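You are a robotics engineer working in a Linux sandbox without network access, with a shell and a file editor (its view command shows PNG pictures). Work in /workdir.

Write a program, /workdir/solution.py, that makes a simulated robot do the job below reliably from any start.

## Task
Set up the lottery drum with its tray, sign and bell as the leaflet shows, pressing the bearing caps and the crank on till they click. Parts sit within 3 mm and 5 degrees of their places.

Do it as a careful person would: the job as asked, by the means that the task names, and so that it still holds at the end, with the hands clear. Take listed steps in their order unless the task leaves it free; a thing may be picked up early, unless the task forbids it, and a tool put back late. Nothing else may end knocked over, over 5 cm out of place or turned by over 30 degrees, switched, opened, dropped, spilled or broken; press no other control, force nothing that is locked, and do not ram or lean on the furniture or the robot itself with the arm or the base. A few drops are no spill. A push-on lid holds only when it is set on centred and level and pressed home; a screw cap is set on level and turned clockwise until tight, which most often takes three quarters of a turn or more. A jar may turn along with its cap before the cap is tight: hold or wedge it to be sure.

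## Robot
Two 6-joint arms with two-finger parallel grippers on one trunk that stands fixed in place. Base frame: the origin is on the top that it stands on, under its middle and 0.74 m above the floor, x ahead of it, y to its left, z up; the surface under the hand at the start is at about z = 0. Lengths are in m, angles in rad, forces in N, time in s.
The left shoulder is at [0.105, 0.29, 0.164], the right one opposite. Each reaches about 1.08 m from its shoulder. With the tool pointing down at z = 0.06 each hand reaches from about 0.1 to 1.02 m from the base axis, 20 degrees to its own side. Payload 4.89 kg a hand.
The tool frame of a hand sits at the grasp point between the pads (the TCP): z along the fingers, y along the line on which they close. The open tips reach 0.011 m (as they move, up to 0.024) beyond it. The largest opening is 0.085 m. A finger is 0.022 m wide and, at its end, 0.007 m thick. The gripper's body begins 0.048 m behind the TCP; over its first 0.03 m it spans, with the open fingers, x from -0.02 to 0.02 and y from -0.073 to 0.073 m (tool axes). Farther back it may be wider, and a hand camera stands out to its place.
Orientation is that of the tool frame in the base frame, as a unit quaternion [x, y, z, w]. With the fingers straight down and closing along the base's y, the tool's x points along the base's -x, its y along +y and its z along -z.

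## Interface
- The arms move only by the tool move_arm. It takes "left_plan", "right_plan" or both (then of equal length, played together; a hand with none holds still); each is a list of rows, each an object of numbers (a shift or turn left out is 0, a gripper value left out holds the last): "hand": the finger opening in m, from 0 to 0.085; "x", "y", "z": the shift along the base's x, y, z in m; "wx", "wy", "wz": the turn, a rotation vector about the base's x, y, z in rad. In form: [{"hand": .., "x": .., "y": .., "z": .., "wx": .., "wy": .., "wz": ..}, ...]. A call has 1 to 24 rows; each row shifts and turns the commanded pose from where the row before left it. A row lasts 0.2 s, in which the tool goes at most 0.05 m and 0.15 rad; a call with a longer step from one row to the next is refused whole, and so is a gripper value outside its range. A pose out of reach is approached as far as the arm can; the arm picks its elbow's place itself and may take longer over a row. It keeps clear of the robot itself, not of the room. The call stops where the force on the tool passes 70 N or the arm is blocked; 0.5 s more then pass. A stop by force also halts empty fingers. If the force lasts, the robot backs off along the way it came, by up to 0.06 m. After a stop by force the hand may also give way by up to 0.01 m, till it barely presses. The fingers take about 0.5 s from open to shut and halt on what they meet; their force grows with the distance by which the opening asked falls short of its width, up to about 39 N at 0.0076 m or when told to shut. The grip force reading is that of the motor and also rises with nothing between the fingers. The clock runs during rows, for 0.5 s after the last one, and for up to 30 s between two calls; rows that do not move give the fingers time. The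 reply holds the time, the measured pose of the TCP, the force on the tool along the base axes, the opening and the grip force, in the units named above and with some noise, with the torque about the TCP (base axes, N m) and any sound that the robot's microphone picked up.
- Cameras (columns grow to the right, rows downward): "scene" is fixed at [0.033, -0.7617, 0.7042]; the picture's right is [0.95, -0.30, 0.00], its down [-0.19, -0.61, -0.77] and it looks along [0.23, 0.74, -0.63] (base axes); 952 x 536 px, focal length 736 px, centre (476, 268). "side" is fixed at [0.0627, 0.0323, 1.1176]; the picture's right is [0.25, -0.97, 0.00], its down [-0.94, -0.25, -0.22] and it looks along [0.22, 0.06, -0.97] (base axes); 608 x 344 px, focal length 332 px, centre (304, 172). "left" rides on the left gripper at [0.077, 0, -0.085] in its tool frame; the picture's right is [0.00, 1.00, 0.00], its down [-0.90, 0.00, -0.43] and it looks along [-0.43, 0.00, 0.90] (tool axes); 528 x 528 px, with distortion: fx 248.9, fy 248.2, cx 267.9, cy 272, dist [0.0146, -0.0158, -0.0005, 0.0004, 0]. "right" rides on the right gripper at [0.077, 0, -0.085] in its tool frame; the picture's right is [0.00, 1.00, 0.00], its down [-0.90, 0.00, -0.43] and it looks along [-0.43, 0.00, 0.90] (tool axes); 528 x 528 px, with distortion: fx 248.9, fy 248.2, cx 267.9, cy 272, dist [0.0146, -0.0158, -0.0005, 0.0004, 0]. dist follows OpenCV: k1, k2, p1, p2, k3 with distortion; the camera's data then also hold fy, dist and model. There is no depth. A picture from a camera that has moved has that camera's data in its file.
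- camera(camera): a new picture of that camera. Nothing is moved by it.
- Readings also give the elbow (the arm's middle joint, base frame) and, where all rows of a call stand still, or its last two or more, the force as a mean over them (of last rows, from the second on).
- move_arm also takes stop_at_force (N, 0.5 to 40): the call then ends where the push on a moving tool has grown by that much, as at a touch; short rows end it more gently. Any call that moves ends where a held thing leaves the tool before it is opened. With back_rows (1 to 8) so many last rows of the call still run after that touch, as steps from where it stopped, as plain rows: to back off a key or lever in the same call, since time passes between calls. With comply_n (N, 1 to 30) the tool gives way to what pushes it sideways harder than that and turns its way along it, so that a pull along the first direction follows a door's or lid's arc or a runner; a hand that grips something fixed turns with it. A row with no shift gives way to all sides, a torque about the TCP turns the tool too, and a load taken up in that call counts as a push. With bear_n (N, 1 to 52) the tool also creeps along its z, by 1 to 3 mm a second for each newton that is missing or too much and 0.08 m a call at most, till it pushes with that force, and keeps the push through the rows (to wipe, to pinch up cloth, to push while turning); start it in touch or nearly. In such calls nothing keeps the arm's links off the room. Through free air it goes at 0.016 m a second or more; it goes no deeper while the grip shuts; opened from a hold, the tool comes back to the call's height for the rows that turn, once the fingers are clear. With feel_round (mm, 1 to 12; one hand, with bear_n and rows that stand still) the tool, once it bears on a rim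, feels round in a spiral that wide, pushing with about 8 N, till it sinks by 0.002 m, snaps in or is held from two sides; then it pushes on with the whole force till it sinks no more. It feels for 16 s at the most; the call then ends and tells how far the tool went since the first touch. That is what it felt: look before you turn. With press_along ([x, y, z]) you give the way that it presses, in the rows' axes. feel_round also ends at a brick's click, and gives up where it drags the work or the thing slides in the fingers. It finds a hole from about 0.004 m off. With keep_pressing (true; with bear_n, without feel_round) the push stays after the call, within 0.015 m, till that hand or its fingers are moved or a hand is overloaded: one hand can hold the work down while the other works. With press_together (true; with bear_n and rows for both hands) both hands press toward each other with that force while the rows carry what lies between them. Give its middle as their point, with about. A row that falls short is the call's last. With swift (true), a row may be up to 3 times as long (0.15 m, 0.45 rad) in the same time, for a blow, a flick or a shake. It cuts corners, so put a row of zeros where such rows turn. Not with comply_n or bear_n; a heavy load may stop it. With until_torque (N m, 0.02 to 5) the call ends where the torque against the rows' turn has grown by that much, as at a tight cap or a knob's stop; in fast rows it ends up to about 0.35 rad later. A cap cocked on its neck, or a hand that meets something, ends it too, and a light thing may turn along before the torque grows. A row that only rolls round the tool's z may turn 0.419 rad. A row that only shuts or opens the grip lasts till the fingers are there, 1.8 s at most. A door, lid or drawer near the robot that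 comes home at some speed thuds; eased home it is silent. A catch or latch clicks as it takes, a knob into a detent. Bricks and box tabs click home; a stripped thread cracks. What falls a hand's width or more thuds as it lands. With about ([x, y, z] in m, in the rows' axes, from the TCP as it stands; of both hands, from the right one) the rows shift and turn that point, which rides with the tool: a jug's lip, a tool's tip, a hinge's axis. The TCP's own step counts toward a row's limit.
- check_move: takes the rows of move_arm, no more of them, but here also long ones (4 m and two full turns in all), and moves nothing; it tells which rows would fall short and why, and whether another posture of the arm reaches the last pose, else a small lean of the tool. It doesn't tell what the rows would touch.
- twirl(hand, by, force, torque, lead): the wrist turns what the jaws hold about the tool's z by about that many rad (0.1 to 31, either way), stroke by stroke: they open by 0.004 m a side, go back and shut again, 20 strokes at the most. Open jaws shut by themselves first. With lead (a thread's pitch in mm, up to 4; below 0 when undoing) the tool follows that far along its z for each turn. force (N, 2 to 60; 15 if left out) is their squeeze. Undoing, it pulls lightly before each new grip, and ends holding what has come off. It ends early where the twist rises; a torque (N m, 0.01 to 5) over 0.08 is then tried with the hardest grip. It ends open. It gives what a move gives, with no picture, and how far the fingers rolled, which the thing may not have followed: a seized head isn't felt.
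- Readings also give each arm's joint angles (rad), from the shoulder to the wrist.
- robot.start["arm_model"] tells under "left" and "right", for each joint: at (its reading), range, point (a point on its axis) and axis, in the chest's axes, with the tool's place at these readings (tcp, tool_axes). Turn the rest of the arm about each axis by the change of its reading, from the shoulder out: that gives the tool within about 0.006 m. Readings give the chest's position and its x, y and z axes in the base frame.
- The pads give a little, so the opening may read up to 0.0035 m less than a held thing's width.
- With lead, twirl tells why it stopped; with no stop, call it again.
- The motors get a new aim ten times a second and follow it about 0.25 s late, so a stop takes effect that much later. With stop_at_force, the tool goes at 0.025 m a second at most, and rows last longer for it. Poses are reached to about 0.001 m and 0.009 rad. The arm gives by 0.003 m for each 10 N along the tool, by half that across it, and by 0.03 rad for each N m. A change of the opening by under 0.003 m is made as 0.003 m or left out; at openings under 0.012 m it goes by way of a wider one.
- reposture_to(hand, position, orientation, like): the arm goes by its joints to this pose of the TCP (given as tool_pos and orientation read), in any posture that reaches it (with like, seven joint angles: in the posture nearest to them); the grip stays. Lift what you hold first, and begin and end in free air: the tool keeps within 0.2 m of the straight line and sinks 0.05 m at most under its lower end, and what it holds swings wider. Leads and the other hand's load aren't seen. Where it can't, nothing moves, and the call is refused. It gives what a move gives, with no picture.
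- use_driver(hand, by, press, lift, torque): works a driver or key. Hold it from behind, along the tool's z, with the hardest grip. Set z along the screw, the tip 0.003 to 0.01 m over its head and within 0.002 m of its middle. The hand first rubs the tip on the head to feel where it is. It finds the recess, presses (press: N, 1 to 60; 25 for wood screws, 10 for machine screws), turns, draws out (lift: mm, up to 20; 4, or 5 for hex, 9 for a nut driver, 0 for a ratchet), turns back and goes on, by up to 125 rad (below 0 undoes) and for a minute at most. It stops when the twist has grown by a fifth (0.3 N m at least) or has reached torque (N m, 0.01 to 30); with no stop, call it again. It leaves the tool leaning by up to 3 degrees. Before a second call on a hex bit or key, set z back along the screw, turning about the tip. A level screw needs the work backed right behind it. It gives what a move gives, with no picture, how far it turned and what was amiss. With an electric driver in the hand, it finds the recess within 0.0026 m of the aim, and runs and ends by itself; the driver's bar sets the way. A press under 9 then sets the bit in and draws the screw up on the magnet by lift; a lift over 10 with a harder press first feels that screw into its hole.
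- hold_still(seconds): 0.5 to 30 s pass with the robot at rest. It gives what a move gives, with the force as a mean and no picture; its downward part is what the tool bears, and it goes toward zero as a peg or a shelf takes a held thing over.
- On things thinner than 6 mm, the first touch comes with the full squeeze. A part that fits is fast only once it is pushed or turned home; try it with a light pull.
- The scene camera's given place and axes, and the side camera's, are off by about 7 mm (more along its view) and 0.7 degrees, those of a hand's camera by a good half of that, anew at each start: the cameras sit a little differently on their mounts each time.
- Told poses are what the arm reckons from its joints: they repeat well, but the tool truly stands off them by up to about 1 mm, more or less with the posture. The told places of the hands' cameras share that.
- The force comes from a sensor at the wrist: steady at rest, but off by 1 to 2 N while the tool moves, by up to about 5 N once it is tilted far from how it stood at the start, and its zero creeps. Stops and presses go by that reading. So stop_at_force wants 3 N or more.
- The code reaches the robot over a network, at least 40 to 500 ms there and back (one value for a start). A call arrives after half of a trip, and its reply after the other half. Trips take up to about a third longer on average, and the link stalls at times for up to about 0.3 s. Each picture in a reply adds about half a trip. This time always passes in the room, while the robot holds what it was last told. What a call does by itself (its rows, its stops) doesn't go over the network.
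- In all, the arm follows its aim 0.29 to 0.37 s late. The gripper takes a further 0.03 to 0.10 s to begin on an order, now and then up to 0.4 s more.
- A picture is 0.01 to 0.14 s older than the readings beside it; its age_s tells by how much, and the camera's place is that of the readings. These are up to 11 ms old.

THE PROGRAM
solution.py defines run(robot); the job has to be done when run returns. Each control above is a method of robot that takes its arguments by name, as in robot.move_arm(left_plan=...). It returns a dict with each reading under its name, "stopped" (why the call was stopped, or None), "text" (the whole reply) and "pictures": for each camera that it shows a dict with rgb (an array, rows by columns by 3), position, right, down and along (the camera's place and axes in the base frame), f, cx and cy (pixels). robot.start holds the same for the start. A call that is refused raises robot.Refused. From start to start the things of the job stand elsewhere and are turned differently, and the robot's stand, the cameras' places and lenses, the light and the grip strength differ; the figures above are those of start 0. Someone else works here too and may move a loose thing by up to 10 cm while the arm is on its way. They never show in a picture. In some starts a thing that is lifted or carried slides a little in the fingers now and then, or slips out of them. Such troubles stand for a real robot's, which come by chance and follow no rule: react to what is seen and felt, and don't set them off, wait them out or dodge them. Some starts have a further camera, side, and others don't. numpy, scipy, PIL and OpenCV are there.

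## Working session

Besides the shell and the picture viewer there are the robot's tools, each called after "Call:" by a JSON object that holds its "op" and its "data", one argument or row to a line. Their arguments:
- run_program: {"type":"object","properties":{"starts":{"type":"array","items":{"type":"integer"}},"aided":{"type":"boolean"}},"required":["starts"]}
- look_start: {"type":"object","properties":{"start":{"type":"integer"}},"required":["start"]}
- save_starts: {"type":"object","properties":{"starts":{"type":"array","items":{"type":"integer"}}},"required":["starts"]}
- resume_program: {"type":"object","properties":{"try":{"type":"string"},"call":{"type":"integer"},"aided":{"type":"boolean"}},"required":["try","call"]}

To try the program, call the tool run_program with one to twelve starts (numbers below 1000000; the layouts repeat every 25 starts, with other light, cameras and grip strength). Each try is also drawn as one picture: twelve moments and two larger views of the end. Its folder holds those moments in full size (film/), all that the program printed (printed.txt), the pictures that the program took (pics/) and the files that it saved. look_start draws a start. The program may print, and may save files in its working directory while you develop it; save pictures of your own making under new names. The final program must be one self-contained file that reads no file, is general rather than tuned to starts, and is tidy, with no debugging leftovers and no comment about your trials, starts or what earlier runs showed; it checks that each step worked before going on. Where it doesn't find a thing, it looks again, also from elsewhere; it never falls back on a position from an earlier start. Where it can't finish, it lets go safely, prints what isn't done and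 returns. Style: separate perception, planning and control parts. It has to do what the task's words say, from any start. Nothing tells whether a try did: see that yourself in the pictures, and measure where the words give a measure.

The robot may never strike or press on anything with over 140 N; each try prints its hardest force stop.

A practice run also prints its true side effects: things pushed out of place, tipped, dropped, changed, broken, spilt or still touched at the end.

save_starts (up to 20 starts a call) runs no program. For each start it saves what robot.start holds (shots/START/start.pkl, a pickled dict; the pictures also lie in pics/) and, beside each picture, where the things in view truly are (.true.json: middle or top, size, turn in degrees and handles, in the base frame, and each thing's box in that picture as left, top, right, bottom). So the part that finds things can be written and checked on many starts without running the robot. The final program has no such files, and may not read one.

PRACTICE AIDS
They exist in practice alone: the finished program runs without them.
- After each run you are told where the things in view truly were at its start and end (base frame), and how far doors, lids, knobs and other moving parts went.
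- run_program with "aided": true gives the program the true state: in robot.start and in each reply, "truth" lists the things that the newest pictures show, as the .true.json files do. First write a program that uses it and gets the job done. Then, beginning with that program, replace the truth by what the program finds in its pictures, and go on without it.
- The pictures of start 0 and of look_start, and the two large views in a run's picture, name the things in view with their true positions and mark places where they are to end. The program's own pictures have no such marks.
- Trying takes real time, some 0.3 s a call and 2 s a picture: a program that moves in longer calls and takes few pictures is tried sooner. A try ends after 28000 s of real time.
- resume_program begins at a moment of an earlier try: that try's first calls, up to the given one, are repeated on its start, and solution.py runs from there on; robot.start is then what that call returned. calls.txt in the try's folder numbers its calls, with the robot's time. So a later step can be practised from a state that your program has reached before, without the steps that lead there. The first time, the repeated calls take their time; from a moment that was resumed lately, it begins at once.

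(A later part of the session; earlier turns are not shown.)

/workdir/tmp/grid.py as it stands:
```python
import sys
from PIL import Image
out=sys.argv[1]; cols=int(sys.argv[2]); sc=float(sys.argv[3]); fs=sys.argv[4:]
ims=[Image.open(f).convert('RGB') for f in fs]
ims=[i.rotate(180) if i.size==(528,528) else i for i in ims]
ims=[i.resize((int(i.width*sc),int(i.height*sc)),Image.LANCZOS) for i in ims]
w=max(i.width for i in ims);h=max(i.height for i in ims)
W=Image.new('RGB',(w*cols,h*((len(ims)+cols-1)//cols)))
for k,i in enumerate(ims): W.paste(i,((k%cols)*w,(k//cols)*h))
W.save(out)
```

```bash
cd /workdir; cat runs/005_start0/printed.txt | cut -c1-170 | sed 's/go //; s/  */ /g' | head -64
```

```text
right [ 0.38 -0.15 0.35] err [0. 0.2 0.2] [ 0.11 -0.11 -0.11] F [0.7, 1.3, 0.1] [-0.17, 0.13, 0.0] w 0.0851 0.0 2.1 []
left [0.33 0.25 0.27] err [-0.2 0.3 -0.4] [ 0.11 -0.11 0. ] F [0.0, 0.1, 0.4] [-0.03, 0.02, 0.0] w 0.0851 0.1 4.3 []
left [0.33 0.25 0.27] err [ 0.2 0.3 -0.3] [0. 0. 0.] F [-0.1, 0.4, 0.1] [-0.05, 0.01, 0.0] w 0.0851 0.1 5.4 []
left [0.33 0.25 0.27] err [ 0.2 0.3 -0.3] [0. 0. 0.] F [0.1, 0.2, 0.3] [-0.01, 0.02, -0.01] w 0.0851 0.1 6.6 []
left [0.3302 0.25 0.27 ] err [ 0. 0.3 -0.3] [0. 0. 0.] F [0.1, 0.4, 0.0] [-0.05, 0.03, -0.02] w 0.0851 0.0 7.7 []
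left [0.3304 0.25 0.27 ] err [-0.2 0.3 -0.3] [0. 0. 0.] F [0.0, 0.2, 0.2] [-0.03, 0.01, 0.0] w 0.0851 0.0 8.9 []
left [0.3306 0.25 0.27 ] err [-0.4 0.3 -0.3] [0. 0. 0.] F [0.2, 0.1, 0.0] [-0.01, 0.04, 0.0] w 0.0851 0.0 10.1 []
left [0.3308 0.25 0.27 ] err [-0.6 0.3 -0.3] [0. 0. 0.] F [0.0, 0.6, 0.2] [-0.08, 0.01, -0.01] w 0.0851 0.0 11.3 []
left [0.331 0.25 0.27 ] err [ 0.1 -0.3 -0.3] [0. 0. 0.] F [0.2, 0.1, 0.3] [0.01, 0.04, -0.01] w 0.0851 0.0 12.5 []
left [0.3305 0.25 0.27 ] err [-0.2 0.2 -0.3] [0. 0. 0.] F [-0.3, 0.3, 0.2] [-0.02, -0.03, -0.01] w 0.0851 0.1 13.6 []
left [0.33 0.25 0.27] err [ 0.3 0.2 -0.3] [0. 0. 0.] F [0.0, 0.4, 0.3] [-0.04, 0.01, -0.02] w 0.0851 0.1 14.8 []
left [0.3295 0.25 0.27 ] err [ 0.8 0.2 -0.3] [0. 0. 0.] F [0.1, 0.1, -0.1] [0.0, 0.03, -0.01] w 0.0851 0.0 16.0 []
left [0.329 0.25 0.27 ] err [ 0.1 0.6 -0.4] [0. 0. 0.] F [0.2, 0.4, 0.2] [-0.05, 0.05, -0.01] w 0.0851 0.1 17.2 []
left [0.329 0.2505 0.27 ] err [ 0.1 0.1 -0.4] [0. 0. 0.] F [0.0, 0.3, 0.2] [-0.05, 0.02, -0.01] w 0.0851 0.1 18.4 []
left [0.329 0.251 0.27 ] err [ 0.4 0.4 -0.3] [0. 0. 0.] F [0.3, 0.0, 0.6] [0.01, 0.06, -0.01] w 0.0851 0.1 19.6 []
left [0.329 0.2515 0.27 ] err [ 0.4 -0.1 -0.3] [0. 0. 0.] F [0.1, 0.0, 0.3] [0.01, 0.03, -0.01] w 0.0851 0.0 20.7 []
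left [0.329 0.252 0.27 ] err [-0.2 0.4 -0.4] [0. 0. 0.] F [0.2, 0.1, 0.3] [0.0, 0.02, 0.01] w 0.0851 0.1 21.9 []
left [0.329 0.25 0.27 ] err [ 0.6 0.4 -0.6] [0. 0. 0.] F [-0.2, -0.1, 0.0] [0.0, 0.0, -0.01] w 0.0851 0.0 23.4 []
left [0.329 0.248 0.27 ] err [-0.2 0.2 -0.2] [0. 0. 0.] F [0.2, 0.2, 0.1] [-0.02, 0.04, -0.01] w 0.0851 0.0 25.0 []
left [0.329 0.246 0.27 ] err [ 0.2 -0.1 -0.4] [0. 0. 0.] F [0.1, 0.0, 0.5] [0.02, 0.04, 0.01] w 0.0851 0.0 26.6 []
left [0.329 0.246 0.28 ] err [ 0.1 0.1 -0.3] [0. 0. 0.] F [0.2, 0.1, 0.0] [-0.01, 0.03, -0.03] w 0.0851 0.0 28.1 []
left [0.329 0.246 0.29 ] err [ 0. 0.3 -0.3] [0. 0. 0.] F [0.2, 0.0, -0.1] [0.03, 0.04, 0.01] w 0.0851 0.1 29.7 []
left [0.329 0.246 0.3 ] err [-0.4 0.2 0.2] [0. 0. 0.] F [-0.1, -0.1, 0.0] [0.03, -0.02, -0.01] w 0.0851 0.1 31.3 []
left [0.329 0.246 0.3 ] err [-0.4 0.2 0.1] [ 0. 0. -0.11] F [0.2, 0.0, -0.1] [0.01, 0.03, -0.03] w 0.0851 0.0 32.6 []
left [0.329 0.246 0.3 ] err [-0.4 0.2 0.1] [ 0. 0. -0.23] F [0.1, 0.0, -0.4] [0.02, 0.02, -0.04] w 0.0851 0.0 33.7 []
left [0.329 0.246 0.3 ] err [-0.4 0.2 0.1] [0. 0. 0.11] F [0.0, 0.0, -0.1] [0.03, 0.02, -0.02] w 0.0851 0.1 34.9 []
left [0.33 0.25 0.27] err [ 0.3 0.1 -0.2] [0. 0.11 0. ] F [0.2, 0.1, 0.6] [0.01, 0.02, 0.0] w 0.0851 0.1 36.1 []
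right [0.33 0.0999 0.3929] err [-0.8 -0.4 0.6] [-0.45 0.04 -0.07] F [1.7, -0.7, -0.5] [0.02, 0.18, 0.14] w 0.0851 0.0 39.9 []
left [0.33 0.25 0.27] err [ 0.3 0.1 -0.4] [-0. 0.16 -0.16] F [0.1, 0.1, 0.0] [0.0, 0.02, 0.0] w 0.0851 0.0 43.9 []
left [0.33 0.25 0.27] err [ 0.3 0.1 -0.5] [-0. 0.16 -0.16] F [0.4, 0.0, 0.2] [0.01, 0.06, 0.0] w 0.0605 0.0 46.5 []
left [0.33 0.25 0.27] err [ 0.2 0.1 -0.5] [-0. 0.16 -0.16] F [0.2, -0.1, 0.3] [0.01, 0.04, 0.0] w 0.0373 0.1 49.0 []
left [0.33 0.25 0.27] err [0.2 0. 0. ] [-0. 0.16 -0.16] F [0.0, -0.2, 0.4] [0.02, -0.01, 0.0] w 0.0223 0.0 51.6 []
left [0.33 0.25 0.27] err [0.2 0. 0. ] [-0. 0.16 -0.16] F [0.1, 0.0, 0.5] [0.0, 0.01, 0.0] w 0.0124 0.1 54.1 []
left [0.33 0.25 0.27] err [0.2 0. 0. ] [-0. 0.16 -0.16] F [0.2, 0.1, 0.4] [-0.01, 0.04, -0.01] w 0.0 28.2 56.6 []
left [0.33 0.25 0.27] err [0.1 0. 0. ] [0. 0. 0.16] F [-0.3, 0.1, 0.7] [0.01, -0.01, 0.01] w 0.0 28.4 63.4 []
left [0.33 0.25 0.27] err [-0.1 -0.1 -0.3] [-0.11 0. 0.11] F [0.0, 0.3, 0.4] [-0.04, 0.0, 0.0] w 0.0 28.2 67.3 []
left [0.456 0.247 0.28 ] err [ 0.1 -0.4 -0.9] [-0.11 -0.03 0.07] F [-0.2, -0.1, -0.1] [0.01, -0.04, -0.02] w 0.0347 0.0 69.6 []
left [0.456 0.247 0.152] err [-0.1 -0.1 0.3] [-0.22 -0.06 -0.04] F [-0.1, -0.2, 0.3] [0.02, -0.02, 0.03] w 0.0347 0.0 71.2 []
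left [0.456 0.247 0.122] err [-0.1 0. -0.2] [-0.19 -0.17 -0.04] F [-0.4, -0.2, 0.8] [0.04, -0.07, 0.03] w 0.0347 0.0 73.5 []
left [0.456 0.247 0.122] err [-0.2 0. -0.1] [-0.08 -0.14 -0.04] F [-0.8, 0.3, 1.0] [0.0, -0.07, 0.03] w 0.0121 38.1 75.5 []
left [0.456 0.247 0.152] err [-0.6 0. 0. ] [-0.19 -0.17 -0.04] F [0.1, -0.2, -0.7] [0.05, 0.0, 0.0] w 0.0121 38.7 77.1 []
left [0.456 0.247 0.28 ] err [-0.4 -0.1 -0.4] [ 0. 0. -0.04] F [-0.1, -0.4, -0.8] [0.05, -0.03, -0.02] w 0.0121 39.1 79.2 []
left [0.33 0.25 0.33] err [-0.3 0.6 -0.5] [0.11 0.23 0.11] F [0.4, 0.3, -0.3] [-0.02, 0.07, -0.02] w 0.0121 39.1 81.5 []
right [0.33 0.1899 0.3129] err [-0.3 -0.5 1. ] [-0.22 -0.04 0.07] F [1.8, -0.6, -0.4] [0.0, 0.17, 0.15] w 0.0851 0.0 83.3 []
left [0.33 0.25 0.33] err [ 0.1 0.5 -0.2] [0.16 0. 0.32] F [-0.1, 0.0, -0.2] [0.01, -0.02, 0.0] w 0.0121 39.6 87.2 []
left [0.33 0.25 0.38] err [0.1 0.5 0.2] [0.16 0. 0.32] F [-0.2, 0.2, -0.6] [-0.01, 0.01, -0.02] w 0.0121 39.1 89.2 []
left [0.33 0.25 0.38] err [0. 0.5 0.4] [0.11 0.23 0.11] F [0.0, 0.1, -0.7] [0.0, 0.0, -0.03] w 0.0121 38.6 93.1 []
left [0.456 0.247 0.28 ] err [0.1 0. 0. ] [-0.14 0.08 0.07] F [-0.1, 0.0, 0.0] [0.0, -0.02, -0.02] w 0.0121 39.2 95.5 []
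left [0.456 0.247 0.152] err [0. 0.1 0.1] [-0.14 0.08 0.07] F [0.1, 0.0, 0.1] [0.01, 0.01, 0.01] w 0.0121 38.7 97.1 []
left [0.456 0.247 0.122] err [0.1 0. 0. ] [-0.14 0.08 0.07] F [-0.5, 0.2, 1.9] [0.04, -0.02, 0.0] w 0.0121 38.8 99.3 []
left [0.456 0.247 0.122] err [0.1 0. 0. ] [-0.11 -0.03 0.07] F [0.4, 0.2, 0.9] [0.0, 0.07, -0.01] w 0.0347 0.1 100.7 []
STOP stopped in row 4 (right hand): the force on the tool passed its limit at 73 N (the readings are from after the stop) (hand on the other arm); the commanded pose is n
left [0.456 0.247 0.28 ] err [ -7.8 3.1 -33.7] [ 6.8 -7.49 0.55] F [2.6, 2.5, -2.2] [-0.1, 0.0, -0.01] w 0.0347 0.0 102.6 ['stops so far1, the hardest at 73 N', 's
left [0.403 0.343 0.28 ] err [-1.8 -0.6 -2.4] [-1.66 2.29 -0.4 ] F [0.4, -0.4, 0.0] [0.06, 0.07, -0.02] w 0.0301 0.1 104.2 ['stops so far1, the hardest at 73 N']
left [0.403 0.343 0.125] err [-1.4 -0.1 -2.1] [-1.6 2.54 -0.4 ] F [0.1, 0.1, 0.8] [-0.01, 0.01, -0.01] w 0.0301 0.0 106.0 ['stops so far1, the hardest at 73 N']
left [0.403 0.343 0.095] err [-1.4 0.1 -2.3] [-1.58 2.43 -0.29] F [0.3, -0.1, 0.7] [0.03, 0.05, 0.01] w 0.0301 0.1 108.2 ['stops so far1, the hardest at 73 N']
left [0.403 0.343 0.095] err [-1.4 0.1 -2.3] [-1.58 2.43 -0.29] F [0.2, -0.4, 0.6] [0.05, 0.03, 0.01] w 0.0059 37.2 110.3 ['stops so far1, the hardest at 73 N']
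left [0.403 0.343 0.125] err [-1.5 0.1 -2.8] [-1.58 2.43 -0.29] F [0.3, 0.0, -0.2] [0.0, 0.05, -0.02] w 0.0059 37.5 111.8 ['stops so far1, the hardest at 73 N']
left [0.403 0.343 0.28 ] err [-1.9 0.3 -2.2] [-1.61 2.55 -0.26] F [0.3, -0.1, -0.5] [0.0, 0.04, -0.01] w 0.0059 37.4 114.2 ['stops so far1, the hardest at 73 N']
left [0.33 0.25 0.33] err [-1.4 0.9 -2.5] [-0.46 2.98 0.11] F [0.4, 0.1, -0.1] [0.02, 0.06, -0.01] w 0.0059 37.6 116.6 ['stops so far1, the hardest at 73 N']
left [0.33 0.25 0.33] err [-2.1 0.1 -2.6] [ 3.16 0.41 -0.08] F [0.1, 0.1, 0.3] [-0.02, 0.01, 0.0] w 0.0059 37.6 120.7 ['stops so far1, the hardest at 73 N']
left [0.403 0.343 0.28 ] err [-1.1 0.2 -1.9] [-1.99 2.68 -0.4 ] F [-0.1, -0.7, 0.2] [0.11, -0.04, 0.0] w 0.0059 37.7 125.3 ['stops so far1, the hardest at 73 N']
left [0.403 0.343 0.125] err [-1. 0.3 -1.3] [-1.86 2.6 -0.51] F [0.7, 0.3, 0.5] [-0.02, 0.09, 0.0] w 0.0059 37.3 127.1 ['stops so far1, the hardest at 73 N']
left [0.403 0.343 0.095] err [-0.7 0.4 -2. ] [-1.86 2.6 -0.51] F [0.2, 0.2, 0.8] [-0.02, 0.05, 0.01] w 0.0059 37.1 129.2 ['stops so far1, the hardest at 73 N']
```

```bash
cd /workdir; R=runs/005_start0; python3 tmp/grid.py tmp/a.png 3 1.1 $R/g_{side85,back85,back37,back0,front0}.png $R/cap_under2.png;  python3 tmp/grid.py tmp/b.png 3 1.1 $R/post_{face,face2,edge2,own}.png $R/sign_{face,own}.png
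```

```text
(no output)
```

View /workdir/tmp/a.png

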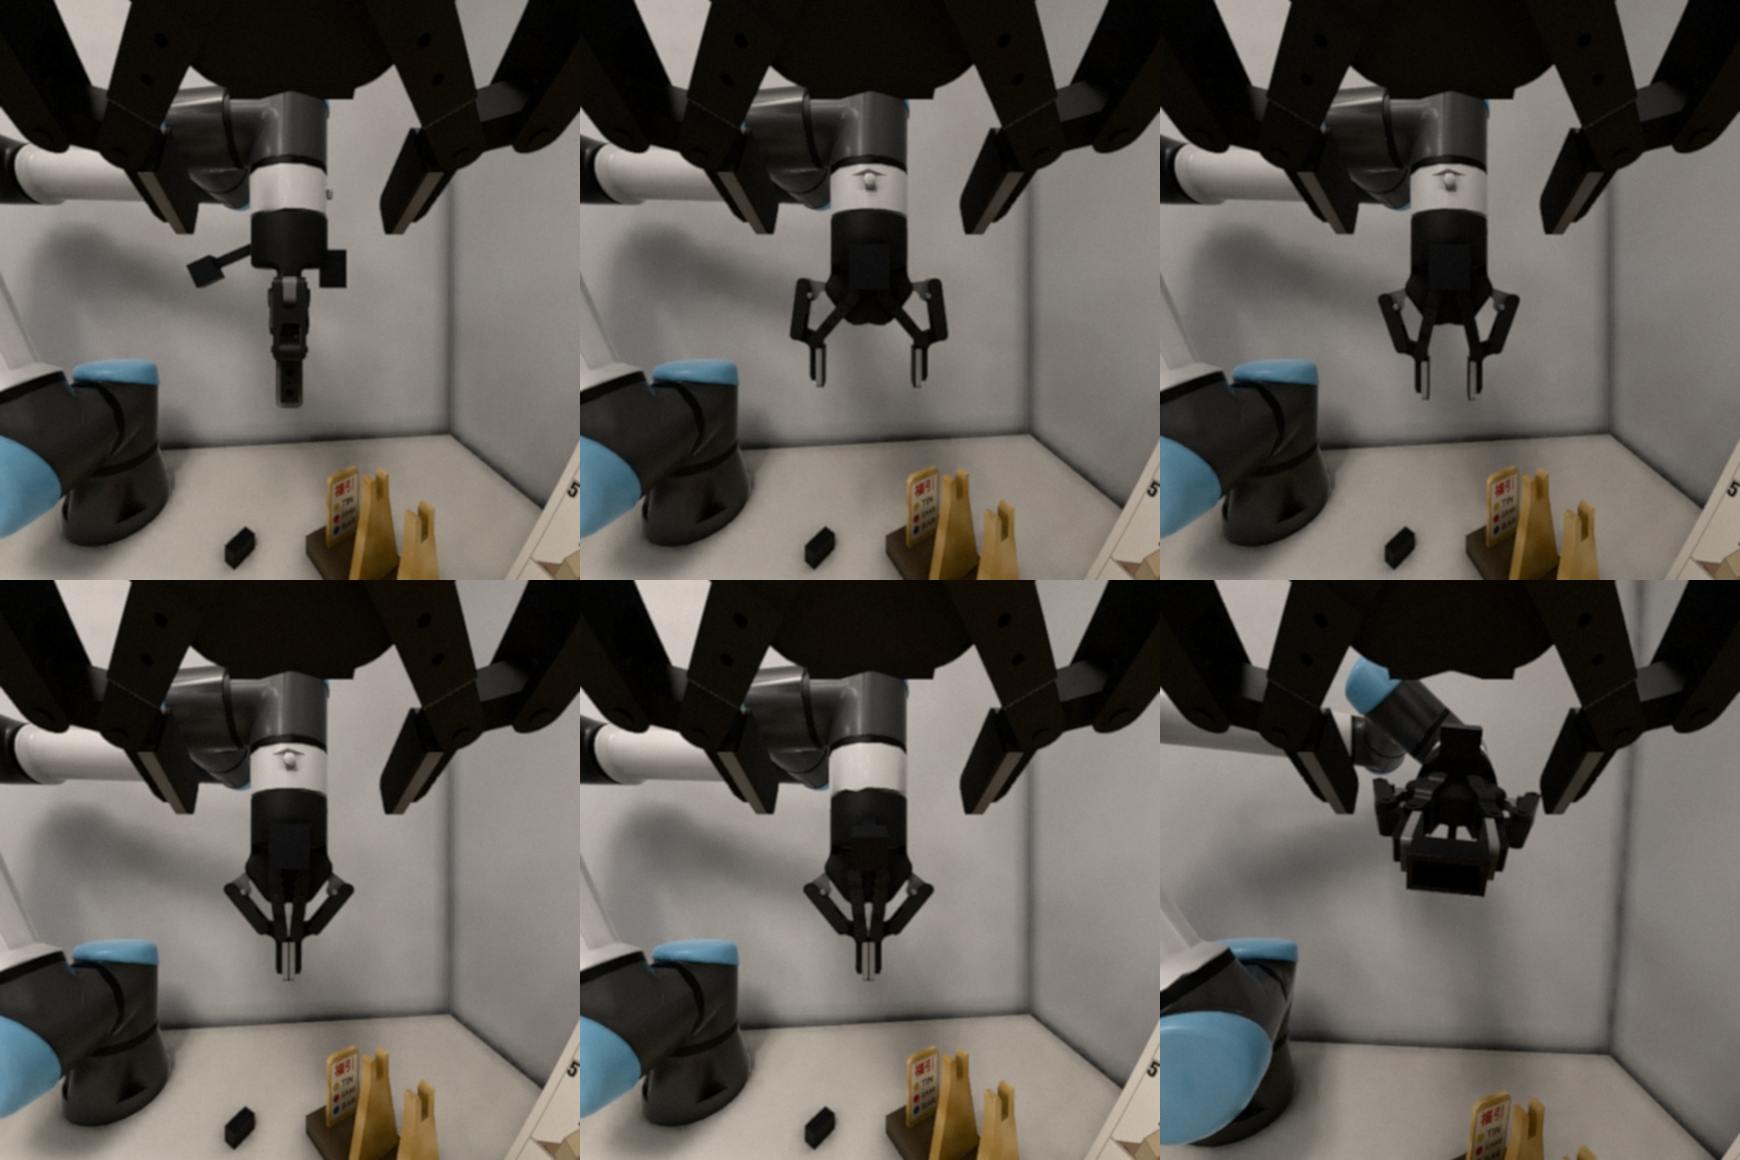

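View /workdir/tmp/b.png

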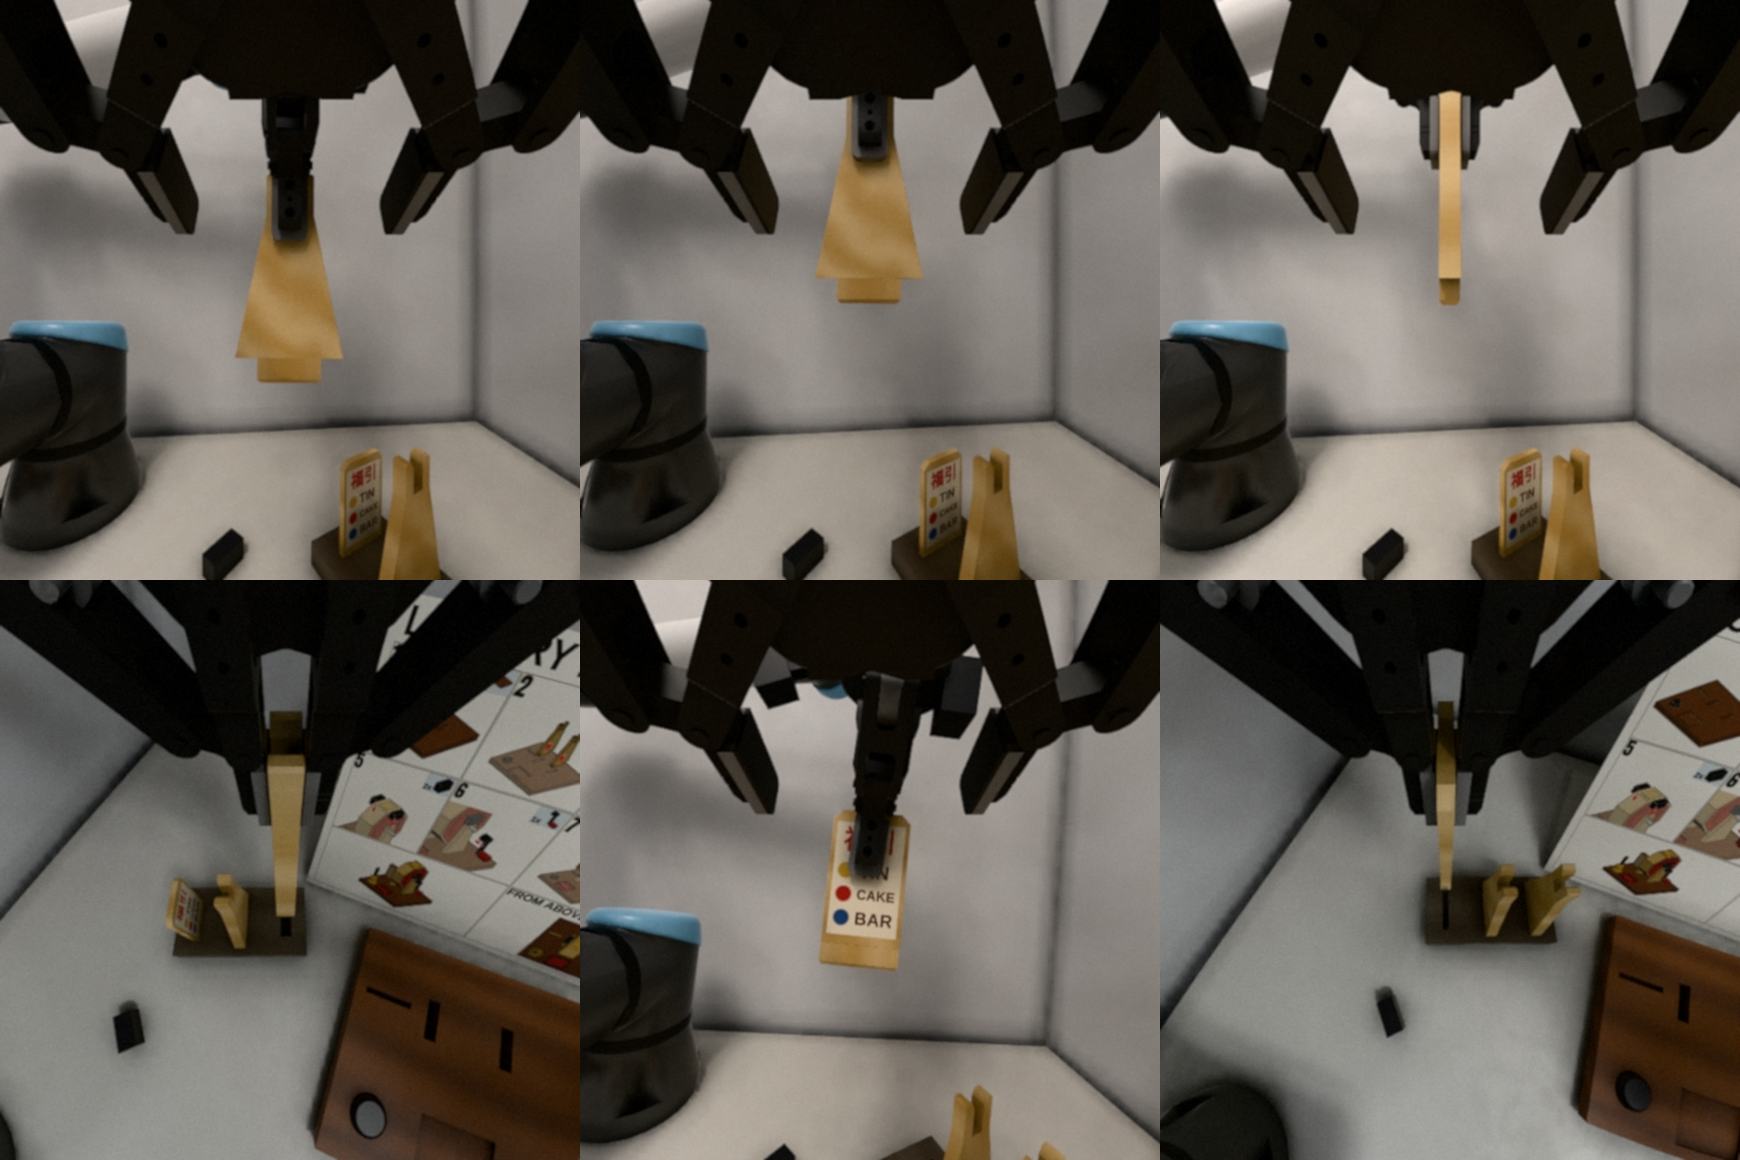

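```bash
cd /workdir; python3 - <<'E'
import pickle,glob,numpy as np
from scipy.spatial.transform import Rotation as Rot
np.set_printoptions(precision=2,suppress=True)
for n in ['base0','base1','base6','drum1','drum5','tray0','post0','post1','post2','post5']:
    d=pickle.load(open(f'runs/004_start0/{n}.pkl','rb')); p=d['pic']; r=d['read']; h='left' if n.startswith('post') else 'right'
    R=Rot.from_quat(r[h+'_orientation']).as_matrix(); C=np.c_[p['right'],p['down'],p['along']]
    print(n,R.T@(p['position']-r[h+'_tool_pos'])*1000, Rot.from_matrix(R.T@C).as_euler('xyz',degrees=True),p['age_s'])
for s in range(6):
    r=pickle.load(open(f'shots/{s}/start.pkl','rb'))
    for h in('left','right'):
        p=r['pictures'][h]
        R=Rot.from_quat(r[h+'_orientation']).as_matrix(); C=np.c_[p['right'],p['down'],p['along']]
        print(s,h,R.T@(p['position']-r[h+'_tool_pos'])*1000, Rot.from_matrix(R.T@C).as_euler('xyz',degrees=True),p['f'],p['fy'],p['cx'],p['cy'],p['dist'].tolist(), r['arm_model'][h]['point'][0], r['arm_model'][h]['range'][3])
E
```

```text
base0 [ 75.44  -0.33 -84.03] [-25.59   0.03  89.97] 0.041
base1 [ 75.71   0.04 -83.94] [-25.61  -0.09  90.07] 0.042
base6 [ 75.93   0.29 -83.8 ] [-25.56  -0.12  90.05] 0.029
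drum1 [ 75.57  -0.24 -83.6 ] [-25.48   0.02  89.91] 0.022
drum5 [ 75.71   0.52 -84.68] [-25.48  -0.08  89.98] 0.02
tray0 [ 75.61  -0.23 -84.23] [-25.53   0.2   89.95] 0.049
post0 [ 76.02   0.81 -85.43] [-25.46  -0.06  90.04] 0.044
post1 [ 76.23   0.78 -85.67] [-25.54   0.01  89.98] 0.048
post2 [ 76.49   0.37 -85.12] [-25.5   -0.03  89.94] 0.03
post5 [ 76.32   0.81 -85.74] [-25.4    0.    89.95] 0.018
0 left [ 76.6   0.7 -85.4] [-25.52  -0.02  90.02] 248.9 248.2 267.9 272.0 [0.0146, -0.0158, -0.0005, 0.0004, 0.0] [0.06, 0.42, 0.0] [0.03491, 2.86234]
0 right [ 75.4  -0.1 -84.3] [-25.48   0.01  90.05] 248.9 248.2 267.9 272.0 [0.0146, -0.0158, -0.0005, 0.0004, 0.0] [0.06, -0.42, 0.0] [0.03491, 2.86234]
1 left [ 76.37   0.7  -85.55] [-25.52   0.03  89.95] 248.9 248.2 267.9 272.0 [0.0146, -0.0158, -0.0005, 0.0004, 0.0] [0.06, 0.42, 0.0] [0.03491, 2.86234]
1 right [ 75.8   0.  -84.1] [-25.55   0.07  89.94] 248.9 248.2 267.9 272.0 [0.0146, -0.0158, -0.0005, 0.0004, 0.0] [0.06, -0.42, 0.0] [0.03491, 2.86234]
2 left [ 76.5   0.6 -85.3] [-25.52   0.08  90.  ] 248.9 248.2 267.9 272.0 [0.0146, -0.0158, -0.0005, 0.0004, 0.0] [0.06, 0.42, 0.0] [0.03491, 2.86234]
2 right [ 75.5    0.15 -84.1 ] [-25.56   0.09  90.07] 248.9 248.2 267.9 272.0 [0.0146, -0.0158, -0.0005, 0.0004, 0.0] [0.06, -0.42, 0.0] [0.03491, 2.86234]
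3 left [ 76.3    0.45 -85.3 ] [-25.4   -0.01  90.1 ] 248.9 248.2 267.9 272.0 [0.0146, -0.0158, -0.0005, 0.0004, 0.0] [0.06, 0.42, 0.0] [0.03491, 2.86234]
3 right [ 75.7  -0.1 -84.3] [-25.39  -0.02  90.05] 248.9 248.2 267.9 272.0 [0.0146, -0.0158, -0.0005, 0.0004, 0.0] [0.06, -0.42, 0.0] [0.03491, 2.86234]
4 left [ 76.4   0.5 -85.5] [-25.44   0.02  90.07] 248.9 248.2 267.9 272.0 [0.0146, -0.0158, -0.0005, 0.0004, 0.0] [0.06, 0.42, 0.0] [0.03491, 2.86234]
4 right [ 75.93   0.1  -84.35] [-25.42   0.03  90.06] 248.9 248.2 267.9 272.0 [0.0146, -0.0158, -0.0005, 0.0004, 0.0] [0.06, -0.42, 0.0] [0.03491, 2.86234]
5 left [ 76.2   0.9 -85.2] [-25.46  -0.02  90.06] 248.9 248.2 267.9 272.0 [0.0146, -0.0158, -0.0005, 0.0004, 0.0] [0.06, 0.42, 0.0] [0.03491, 2.86234]
5 right [ 75.5  -0.1 -84.2] [-25.48   0.08  90.03] 248.9 248.2 267.9 272.0 [0.0146, -0.0158, -0.0005, 0.0004, 0.0] [0.06, -0.42, 0.0] [0.03491, 2.86234]
```

```bash
mkdir -p /workdir/src; cd /workdir; cat > src/a_geometry.py <<'E'
"""Sets up the lottery drum: posts, tray, drum, bearing caps, crank, sign, bell.

The file has five parts: geometry and the parts' shapes, perception, planning,
control, and the job itself.  Lengths are in metres, poses are 4x4 matrices.
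"""
import itertools

import cv2
import numpy as np
from scipy.spatial import ConvexHull
from scipy.spatial.transform import Rotation

# =============================================================================
# Geometry
# =============================================================================

MM = 0.001
DEG = np.pi / 180
X, Y, Z = np.eye(3)


def unit(v):
    v = np.asarray(v, float)
    return v / np.maximum(np.linalg.norm(v, axis=-1, keepdims=True), 1e-12)


def frame(rotation=None, origin=(0, 0, 0)):
    pose = np.eye(4)
    if rotation is not None:
        pose[:3, :3] = rotation
    pose[:3, 3] = origin
    return pose


def shift(x=0.0, y=0.0, z=0.0):
    return frame(None, (x, y, z))


def turn(vector, about=(0, 0, 0)):
    """The pose that turns by a rotation vector about a point."""
    rotation = cv2.Rodrigues(np.asarray(vector, float))[0]
    return frame(rotation, about - rotation @ np.asarray(about, float))


def twist(six):
    """The pose of a shift (first three numbers) and a turn (last three)."""
    return shift(*six[:3]) @ turn(six[3:])


def inverse(pose):
    return frame(pose[:3, :3].T, -pose[:3, :3].T @ pose[:3, 3])


def place(pose, points):
    return np.asarray(points, float) @ pose[:3, :3].T + pose[:3, 3]


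def rotation_between(start, end):
    """The rotation vector, in the outer axes, from one pose to another."""
    return Rotation.from_matrix(end[:3, :3] @ start[:3, :3].T).as_rotvec()


def gap(one, other):
    """Distance and angle between two poses."""
    return np.linalg.norm(one[:3, 3] - other[:3, 3]), np.linalg.norm(rotation_between(one, other))


def heading(pose):
    return np.arctan2(pose[1, 0], pose[0, 0])


def wrap(angle):
    return (angle + np.pi) % (2 * np.pi) - np.pi


class Solid:
    """A convex body of one colour: its corners, face planes and edges."""

    def __init__(self, corners, colour=None):
        self.corners = np.asarray(corners, float)
        self.colour = colour
        hull = ConvexHull(self.corners)
        planes = hull.equations
        _, first = np.unique(np.round(planes, 5) + 0.0, axis=0, return_index=True)
        self.normals, self.offsets = planes[first, :3], planes[first, 3]
        self.triangles = self.corners[hull.simplices]
        self.triangle_normals = planes[:, :3]
        self.edges = []
        for i, neighbours in enumerate(hull.neighbors):
            for k, j in enumerate(neighbours):
                if i < j and planes[i, :3] @ planes[j, :3] < 0.9999:
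                    a, b = self.corners[np.delete(hull.simplices[i], k)]
                    self.edges.append((a, b, planes[i, :3], planes[j, :3]))

    def distance(self, points):
        """Signed distance to the nearest face plane; never more than the true distance."""
        return (points @ self.normals.T + self.offsets).max(axis=-1)

    def crossed(self, points, eye):
        """Which of the sight lines from the points to the eye pass through the body."""
        at_point = points @ self.normals.T + self.offsets + 0.15 * MM
        at_eye = self.normals @ eye + self.offsets + 0.15 * MM
        slope = at_point - at_eye
        share = at_point / np.where(np.abs(slope) < 1e-12, 1e-12, slope)
        enters = np.where(slope >= 0, share, 0.0).max(axis=1)
        leaves = np.where(slope < 0, share, 1.0).min(axis=1)
        return np.maximum(enters, 0.0) < np.minimum(leaves, 1.0)


def box(xs, ys, zs, colour=None):
    """A box from its ranges in millimetres."""
    return Solid(np.array(list(itertools.product(xs, ys, zs)), float) * MM, colour)


def plate(outline, thickness, colour):
    """A flat piece in the x-z plane from its outline in millimetres."""
    return Solid(np.array([(x, y, z) for x, z in outline for y in (-thickness / 2, thickness / 2)]) * MM, colour)


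def turned(profile, colour, axis=2, centre=(0, 0, 0), sides=24):
    """A body of revolution from (place along the axis, radius) pairs in millimetres."""
    angles = (np.arange(sides) + 0.5) * 2 * np.pi / sides
    corners = np.array([(r * np.cos(a), r * np.sin(a), h) for h, r in profile for a in angles])
    return Solid((np.roll(corners, axis + 1, axis=1) + centre) * MM, colour)


def outline(points, normal):
    """The edges of a closed line, in millimetres, drawn on or cut into a face."""
    points = np.asarray(points, float) * MM
    return [(a, b, normal, normal) for a, b in zip(points, np.roll(points, -1, axis=0))]


def rectangle(x, y, width, depth, z):
    return outline([(x + i * width / 2, y + j * depth / 2, z) for i, j in ((-1, -1), (1, -1), (1, 1), (-1, 1))], Z)


class Shape:
    """A rigid thing made of solids, with sample points on its edges and its surface."""

    def __init__(self, solids, lines=(), spacing=2.5 * MM):
        self.solids = solids
        self.corners = np.vstack([solid.corners for solid in solids])
        self.centre = (self.corners.min(axis=0) + self.corners.max(axis=0)) / 2
        self.radius = np.linalg.norm(self.corners - self.centre, axis=1).max()
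        self._sample_edges(lines, spacing)
        self._sample_surface(spacing)

    def _buried(self, points, owner, depth):
        others = [solid.distance(points) < -depth for solid in self.solids if solid is not owner]
        return np.any(others, axis=0) if others else np.zeros(len(points), bool)

    def _sample_edges(self, lines, spacing):
        rows, self.edge_colours = [], []
        sources = [(solid, edge) for solid in self.solids for edge in solid.edges] + [(None, line) for line in lines]
        for solid, (a, b, left, right) in sources:
            length = np.linalg.norm(b - a)
            if length < 0.4 * spacing:
                continue
            count = max(1, int(length / spacing))
            points = a + (np.arange(count)[:, None] + 0.5) / count * (b - a)
            rounded = solid is not None and left @ right > np.cos(35 * DEG)
            if solid is not None:
                points = points[~self._buried(points, solid, -0.01 * MM)]
            rows += [np.r_[point, unit(b - a), left, right, rounded] for point in points]
            self.edge_colours += [solid.colour if solid else ""] * len(points)
        rows = np.array(rows)
        self.edge_points, self.edge_ways = rows[:, 0:3], rows[:, 3:6]
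        self.edge_faces, self.edge_rounded = (rows[:, 6:9], rows[:, 9:12]), rows[:, 12] > 0
        self.edge_colours = np.array(self.edge_colours)

    def _sample_surface(self, spacing):
        random = np.random.default_rng(0)
        points, normals, colours = [], [], []
        for solid in self.solids:
            a, b, c = solid.triangles.transpose(1, 0, 2)
            areas = np.linalg.norm(np.cross(b - a, c - a), axis=1) / 2
            count = int(areas.sum() / (1.6 * spacing) ** 2) + 4
            picks = np.searchsorted(np.cumsum(areas), (np.arange(count) + 0.5) / count * areas.sum())
            found = np.einsum("nk,nkd->nd", random.dirichlet(np.ones(3), count), solid.triangles[picks])
            keep = ~self._buried(found, solid, -0.01 * MM)
            points.append(found[keep])
            normals.append(solid.triangle_normals[picks][keep])
            colours += [solid.colour] * int(keep.sum())
        self.skin, self.skin_normals, self.skin_colours = np.vstack(points), np.vstack(normals), np.array(colours)

    def distance(self, points):
        return np.min([solid.distance(points) for solid in self.solids], axis=0)

    def hides(self, points, eye):
        return np.any([solid.crossed(points, eye) for solid in self.solids], axis=0)

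E
cat > tmp/dev.py <<'E'
import sys,pickle,glob,json,time
import numpy as np
np.set_printoptions(precision=2,suppress=True,linewidth=170)
exec(open('/workdir/src/a_geometry.py').read())
class V0:
    def __init__(s,p):
        s.rgb=p['rgb']; s.told=frame(Rotation.from_matrix(np.c_[p['right'],p['down'],p['along']]).as_matrix(),p['position']); s.pose=s.told.copy()
        s.f=np.array([p['f'],p.get('fy',p['f'])]); s.c=np.array([p['cx'],p['cy']]); s.d=np.array(p.get('dist',np.zeros(5)))
    def project(s,P):
        q=place(inverse(s.pose),P); x=q[...,0]/q[...,2]; y=q[...,1]/q[...,2]; r=x*x+y*y; k1,k2,p1,p2,k3=s.d
        g=1+r*(k1+r*(k2+r*k3))
        return np.stack([x*g+2*p1*x*y+p2*(r+2*x*x),y*g+p1*(r+2*y*y)+2*p2*x*y],-1)*s.f+s.c+OFF
OFF=np.zeros(2)
def load(n): return pickle.load(open(n+'.pkl','rb'))
def rect(v,T,xr,yr,res=0.15,grid=10,gain=1.0):
    xs=np.arange(xr[0],xr[1],res); ys=np.arange(yr[1],yr[0],-res)
    P=np.stack(np.broadcast_arrays(xs[None,:],ys[:,None],0.0),-1)*MM
    uv=v.project(place(T,P)).astype(np.float32)
    im=cv2.remap(v.rgb,uv[...,0],uv[...,1],cv2.INTER_CUBIC)
    im=(255*np.clip(im/255.*gain,0,1)**0.7).astype(np.uint8)
    o=im.copy()
    for g in np.arange(np.ceil(xr[0]/grid)*grid,xr[1],grid):
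        i=int(round((g-xr[0])/res)); cv2.line(o,(i,0),(i,len(ys)),(0,255,255),1); cv2.putText(im,str(int(g)),(i-8,12),0,0.4,(0,0,255),1); cv2.putText(o,str(int(g)),(i-8,12),0,0.4,(0,0,255),1)
    for g in np.arange(np.ceil(yr[0]/grid)*grid,yr[1],grid):
        i=int(round((yr[1]-g)/res)); cv2.line(o,(0,i),(len(xs),i),(0,255,255),1); cv2.putText(im,str(int(g)),(0,i+4),0,0.4,(0,0,255),1); cv2.putText(o,str(int(g)),(0,i+4),0,0.4,(0,0,255),1)
    return cv2.addWeighted(im,0.7,o,0.3,0)
def save(name,ims,cols=None):
    cols=cols or len(ims); h=max(i.shape[0] for i in ims); w=max(i.shape[1] for i in ims)
    W=np.zeros((h*((len(ims)+cols-1)//cols),w*cols,3),np.uint8)
    for k,i in enumerate(ims): W[(k//cols)*h:(k//cols)*h+i.shape[0],(k%cols)*w:(k%cols)*w+i.shape[1]]=i
    cv2.imwrite(name,W[...,::-1])
def peaks(v,uv,n,L=6):
    im=cv2.GaussianBlur(v.rgb.astype(np.float32),(0,0),0.6); im=np.sqrt(im+4)
    s=np.arange(-L,L+.01,0.25); t=np.stack([-n[:,1],n[:,0]],1); pr=0
    for k in(-1,0,1):
        g=(uv[:,None]+k*t[:,None]+s[None,:,None]*n[:,None]).astype(np.float32); pr=pr+cv2.remap(im,g[...,0],g[...,1],cv2.INTER_CUBIC)/3
    d=np.linalg.norm(pr[:,4:]-pr[:,:-4],axis=2); s=s[2:-2]
    i=np.clip((d*np.exp(-s**2/(2*(L*.7)**2))).argmax(1),1,len(s)-2); r=np.arange(len(i))
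    for _ in range(3): i=np.clip(i+(d[r,i+1]>d[r,i])-(d[r,i-1]>d[r,i]).astype(int),1,len(s)-2)
    a,b,c=d[r,i-1],d[r,i],d[r,i+1]
    return s[i]+0.25*np.clip(0.5*(a-c)/np.minimum(a-2*b+c,-1e-6),-1,1),b
def fingermask(v,uv):
    x,y=uv[:,0],uv[:,1]
    return (x>8)&(x<520)&(y>8)&((y<305)|((np.abs(x-266)<75)&(y<390)))
E
cat > tmp/cal.py <<'E'
exec(open('/workdir/tmp/dev.py').read())
from scipy.optimize import least_squares
R='runs/004_start0/'
names=['base0','base1','base2','base3','base4','base5','base6','base7','drum2','drum4','drum0','crank0']; lnames=['post0','post1','post4','post2']
views=[(V0(load(R+n)['pic']),0) for n in names]+[(V0(load(R+n)['pic']),1) for n in lnames]+[(V0(load('runs/005_start0/'+n)['pic']),1) for n in('post_own','sign_own')]
P0=dict(top=22,x1=-39.3,x2=39.3,sw=12.8,sl=40.5,sy=35,gx=-88.5,gy=40,gl=51,gw=6.8,tx=0,ty=-75,tw=72,td=52,W=250,D=220)
keys=[k for k in P0 if k not in('W','D')]
def model(d):
    L=rectangle(d['x1'],d['sy'],d['sw'],d['sl'],d['top'])+rectangle(d['x2'],d['sy'],d['sw'],d['sl'],d['top'])+rectangle(d['gx'],d['gy'],d['gl'],d['gw'],d['top'])+rectangle(d['tx'],d['ty'],d['tw'],d['td'],d['top'])+rectangle(0,0,d['W'],d['D'],d['top'])
    u=np.linspace(.2,.8,7)[:,None]
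    return np.vstack([a+u*(b-a) for a,b,_,_ in L]),np.vstack([np.tile(unit(b-a),(7,1)) for a,b,_,_ in L])
keys+=['W','D']
def unpack(x):
    B=shift(0.409+x[0]*MM,0.011+x[1]*MM,0)@turn(Z*(-82+x[2])*DEG)
    C=[twist(np.r_[x[3+6*i:6+6*i]*MM,x[6+6*i:9+6*i]*DEG]) for i in(0,1)]
    d=dict(P0); d.update({k:P0[k]+x[15+i] for i,k in enumerate(keys)})
    o=x[15+len(keys):].reshape(-1,3)
    for (v,h),e in zip(views,o): v.pose=shift(*e*MM)@v.told@C[h]
    return B,C,d,o
x=np.zeros(15+len(keys)+3*len(views))
for L in(12,9,6,4,3,3):
    B,C,d,o=unpack(x); P,T=model(d); obs=[]
    for v,h in views:
        uv=v.project(place(B,P)); t=unit(v.project(place(B,P+T*MM))-uv); n=np.stack([-t[:,1],t[:,0]],1)
        q=place(inverse(v.pose),place(B,P)); ok=fingermask(v,uv)&(q[:,2]>0.03)&(np.hypot(q[:,0],q[:,1])<1.5*q[:,2])
        s,g=peaks(v,np.clip(uv,0,527),n,L); ok&=g>0.25
        obs.append((ok,(uv+s[:,None]*n)[ok],n[ok]))
    def res(x,split=False):
        B,C,d,o=unpack(x); P,T=model(d)
        r=[((v.project(place(B,P[ok]))-uv)*n).sum(1) for (v,h),(ok,uv,n) in zip(views,obs)]
        if split: return r
        return np.concatenate(r+[x[15:15+len(keys)]*(1 if L>6 else 0.03),x[3:15]*0.02,o.ravel()*(3 if L>4 else 0.6)])
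    x=least_squares(res,x,loss='cauchy',f_scale=L/8,max_nfev=15).x
B,C,d,o=unpack(x)
print('base',x[:3],'\nright',x[3:9],'\nleft',x[9:15]); print({k:round(float(v),2) for k,v in d.items()})
for n,r,e in zip(names+lnames+['a','b'],res(x,True),o): print(n,len(r),np.round(np.median(np.abs(r)),2),e)
pickle.dump((B,C),open('tmp/cal0.pkl','wb'))
E
python3 tmp/cal.py
```

```text
base [-0.36 -0.07 -0.03] 
right [ 1.3  -1.45 -7.62 -0.24  0.24 -0.06] 
left [-0.53 -1.19 -2.29  0.37  0.11 -0.02]
{'top': 21.85, 'x1': -39.04, 'x2': 39.08, 'sw': 12.13, 'sl': 39.8, 'sy': 34.96, 'gx': -87.97, 'gy': 39.95, 'gl': 50.15, 'gw': 5.67, 'tx': 0.04, 'ty': -73.95, 'tw': 71.66, 'td': 51.55, 'W': 249.29, 'D': 219.03}
base0 119 0.14 [-0.03  0.18  0.13]
base1 137 0.22 [-0.13 -0.06 -0.21]
base2 129 0.16 [ 0.05 -0.32 -0.14]
base3 37 0.08 [ 0.19 -0.25  0.15]
base4 89 0.22 [0.25 0.05 0.19]
base5 113 0.21 [ 0.09 -0.17 -0.04]
base6 117 0.22 [-0.05 -0.23 -0.01]
base7 130 0.22 [-0.31 -0.11  0.22]
drum2 118 0.21 [ 0.07  0.09 -0.02]
drum4 130 0.14 [0.05 0.   0.07]
drum0 7 0.09 [-0.01  5.58  0.02]
crank0 45 0.2 [-0.02  0.41 -0.7 ]
post0 126 0.27 [-0.11 -0.45 -0.34]
post1 36 0.11 [ 0.12 -0.04 -0.59]
post4 103 0.3 [-0.4   0.37  0.28]
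post2 97 0.26 [-0.1   0.06  0.65]
a 110 0.2 [ 0.43  0.11 -0.02]
b 81 0.21 [-0.08  0.27  0.01]
```

```bash
cd /workdir; for g in 1.0 2.2; do sed "s/im=np.sqrt(im+4)/im=np.sqrt(im+4) if 0 else cv2.GaussianBlur((v.rgb.astype(np.float32)\/80)**$g*4,(0,0),0.6)/" tmp/dev.py > tmp/dev2.py; sed 's/dev.py/dev2.py/; s/g>0.25/g>0.1/; s/cal0.pkl/cal0_'$g'.pkl/' tmp/cal.py > tmp/cal2.py; python3 tmp/cal2.py | head -7; done
cat > tmp/m1.py <<'E'
exec(open('/workdir/tmp/dev.py').read())
B,C=pickle.load(open('tmp/cal0_2.2.pkl','rb'))
def V(n,h):
    d=load('runs/'+n); v=V0(d['pic']); v.pose=v.told@C[h]; v.read=d['read']; return v
def tool(v,h='left'): return frame(Rotation.from_quat(v.read[h+'_orientation']).as_matrix(),v.read[h+'_tool_pos'])
XZ=frame(np.c_[X,-Z,Y]); YZ=frame(np.c_[Y,-Z,-X])
if __name__=='__main__':
    v=V('005_start0/g_side85',0); a=rect(v,tool(v)@XZ,(-70,110),(-40,200),0.35,gain=2)
    ims=[a]
    for w in(85,37,0):
        v=V(f'005_start0/g_back{w}',0); ims.append(rect(v,tool(v)@YZ,(-80,80),(-40,200),0.35,gain=2))
    save('tmp/a.png',ims)
    v=V('005_start0/post_face',0); a=rect(v,tool(v)@shift(0,0.006,0)@XZ,(-40,40),(-120,25),0.15,5)
    v=V('005_start0/post_edge2',0); b=rect(v,tool(v)@shift(-0.02,0,0)@YZ,(-25,25),(-120,25),0.15,5)
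    v=V('005_start0/sign_face',0); c=rect(v,tool(v)@shift(0,0.003,0)@XZ,(-35,35),(-120,25),0.15,5)
    v=V('004_start0/post5',1); d=rect(v,shift(0.456,0.247,0)@turn(Z*29*DEG)@shift(0,-0.006,0)@frame(np.c_[X,Z,-Y]),(-40,40),(0,145),0.15,5)
    save('tmp/b.png',[a,b,c,d])
E
python3 tmp/m1.py
```

```text
base [-0.42 -0.05  0.02] 
right [ 1.27 -1.43 -7.7  -0.24  0.26 -0.1 ] 
left [-0.36 -1.25 -2.07  0.38  0.08  0.01]
{'top': 22.0, 'x1': -38.97, 'x2': 39.09, 'sw': 12.43, 'sl': 40.21, 'sy': 34.91, 'gx': -87.91, 'gy': 39.9, 'gl': 50.47, 'gw': 6.16, 'tx': 0.09, 'ty': -73.99, 'tw': 71.84, 'td': 51.75, 'W': 249.53, 'D': 219.44}
base0 119 0.1 [-0.07  0.14  0.05]
base1 137 0.19 [-0.18 -0.03 -0.14]
base2 129 0.13 [-0.1  -0.31 -0.07]
base [-0.48  0.04  0.05] 
right [ 1.28 -1.53 -7.61 -0.26  0.27 -0.12] 
left [ 0.14 -1.62 -1.63  0.31 -0.02  0.03]
{'top': 21.95, 'x1': -38.95, 'x2': 39.1, 'sw': 13.12, 'sl': 40.98, 'sy': 34.87, 'gx': -87.89, 'gy': 39.87, 'gl': 51.22, 'gw': 7.05, 'tx': 0.06, 'ty': -78.98, 'tw': 72.11, 'td': 61.95, 'W': 249.82, 'D': 219.85}
base0 119 0.08 [-0.07  0.2  -0.21]
base1 137 0.11 [-0.14  0.05 -0.04]
base2 129 0.1 [-0.13 -0.22  0.04]
```

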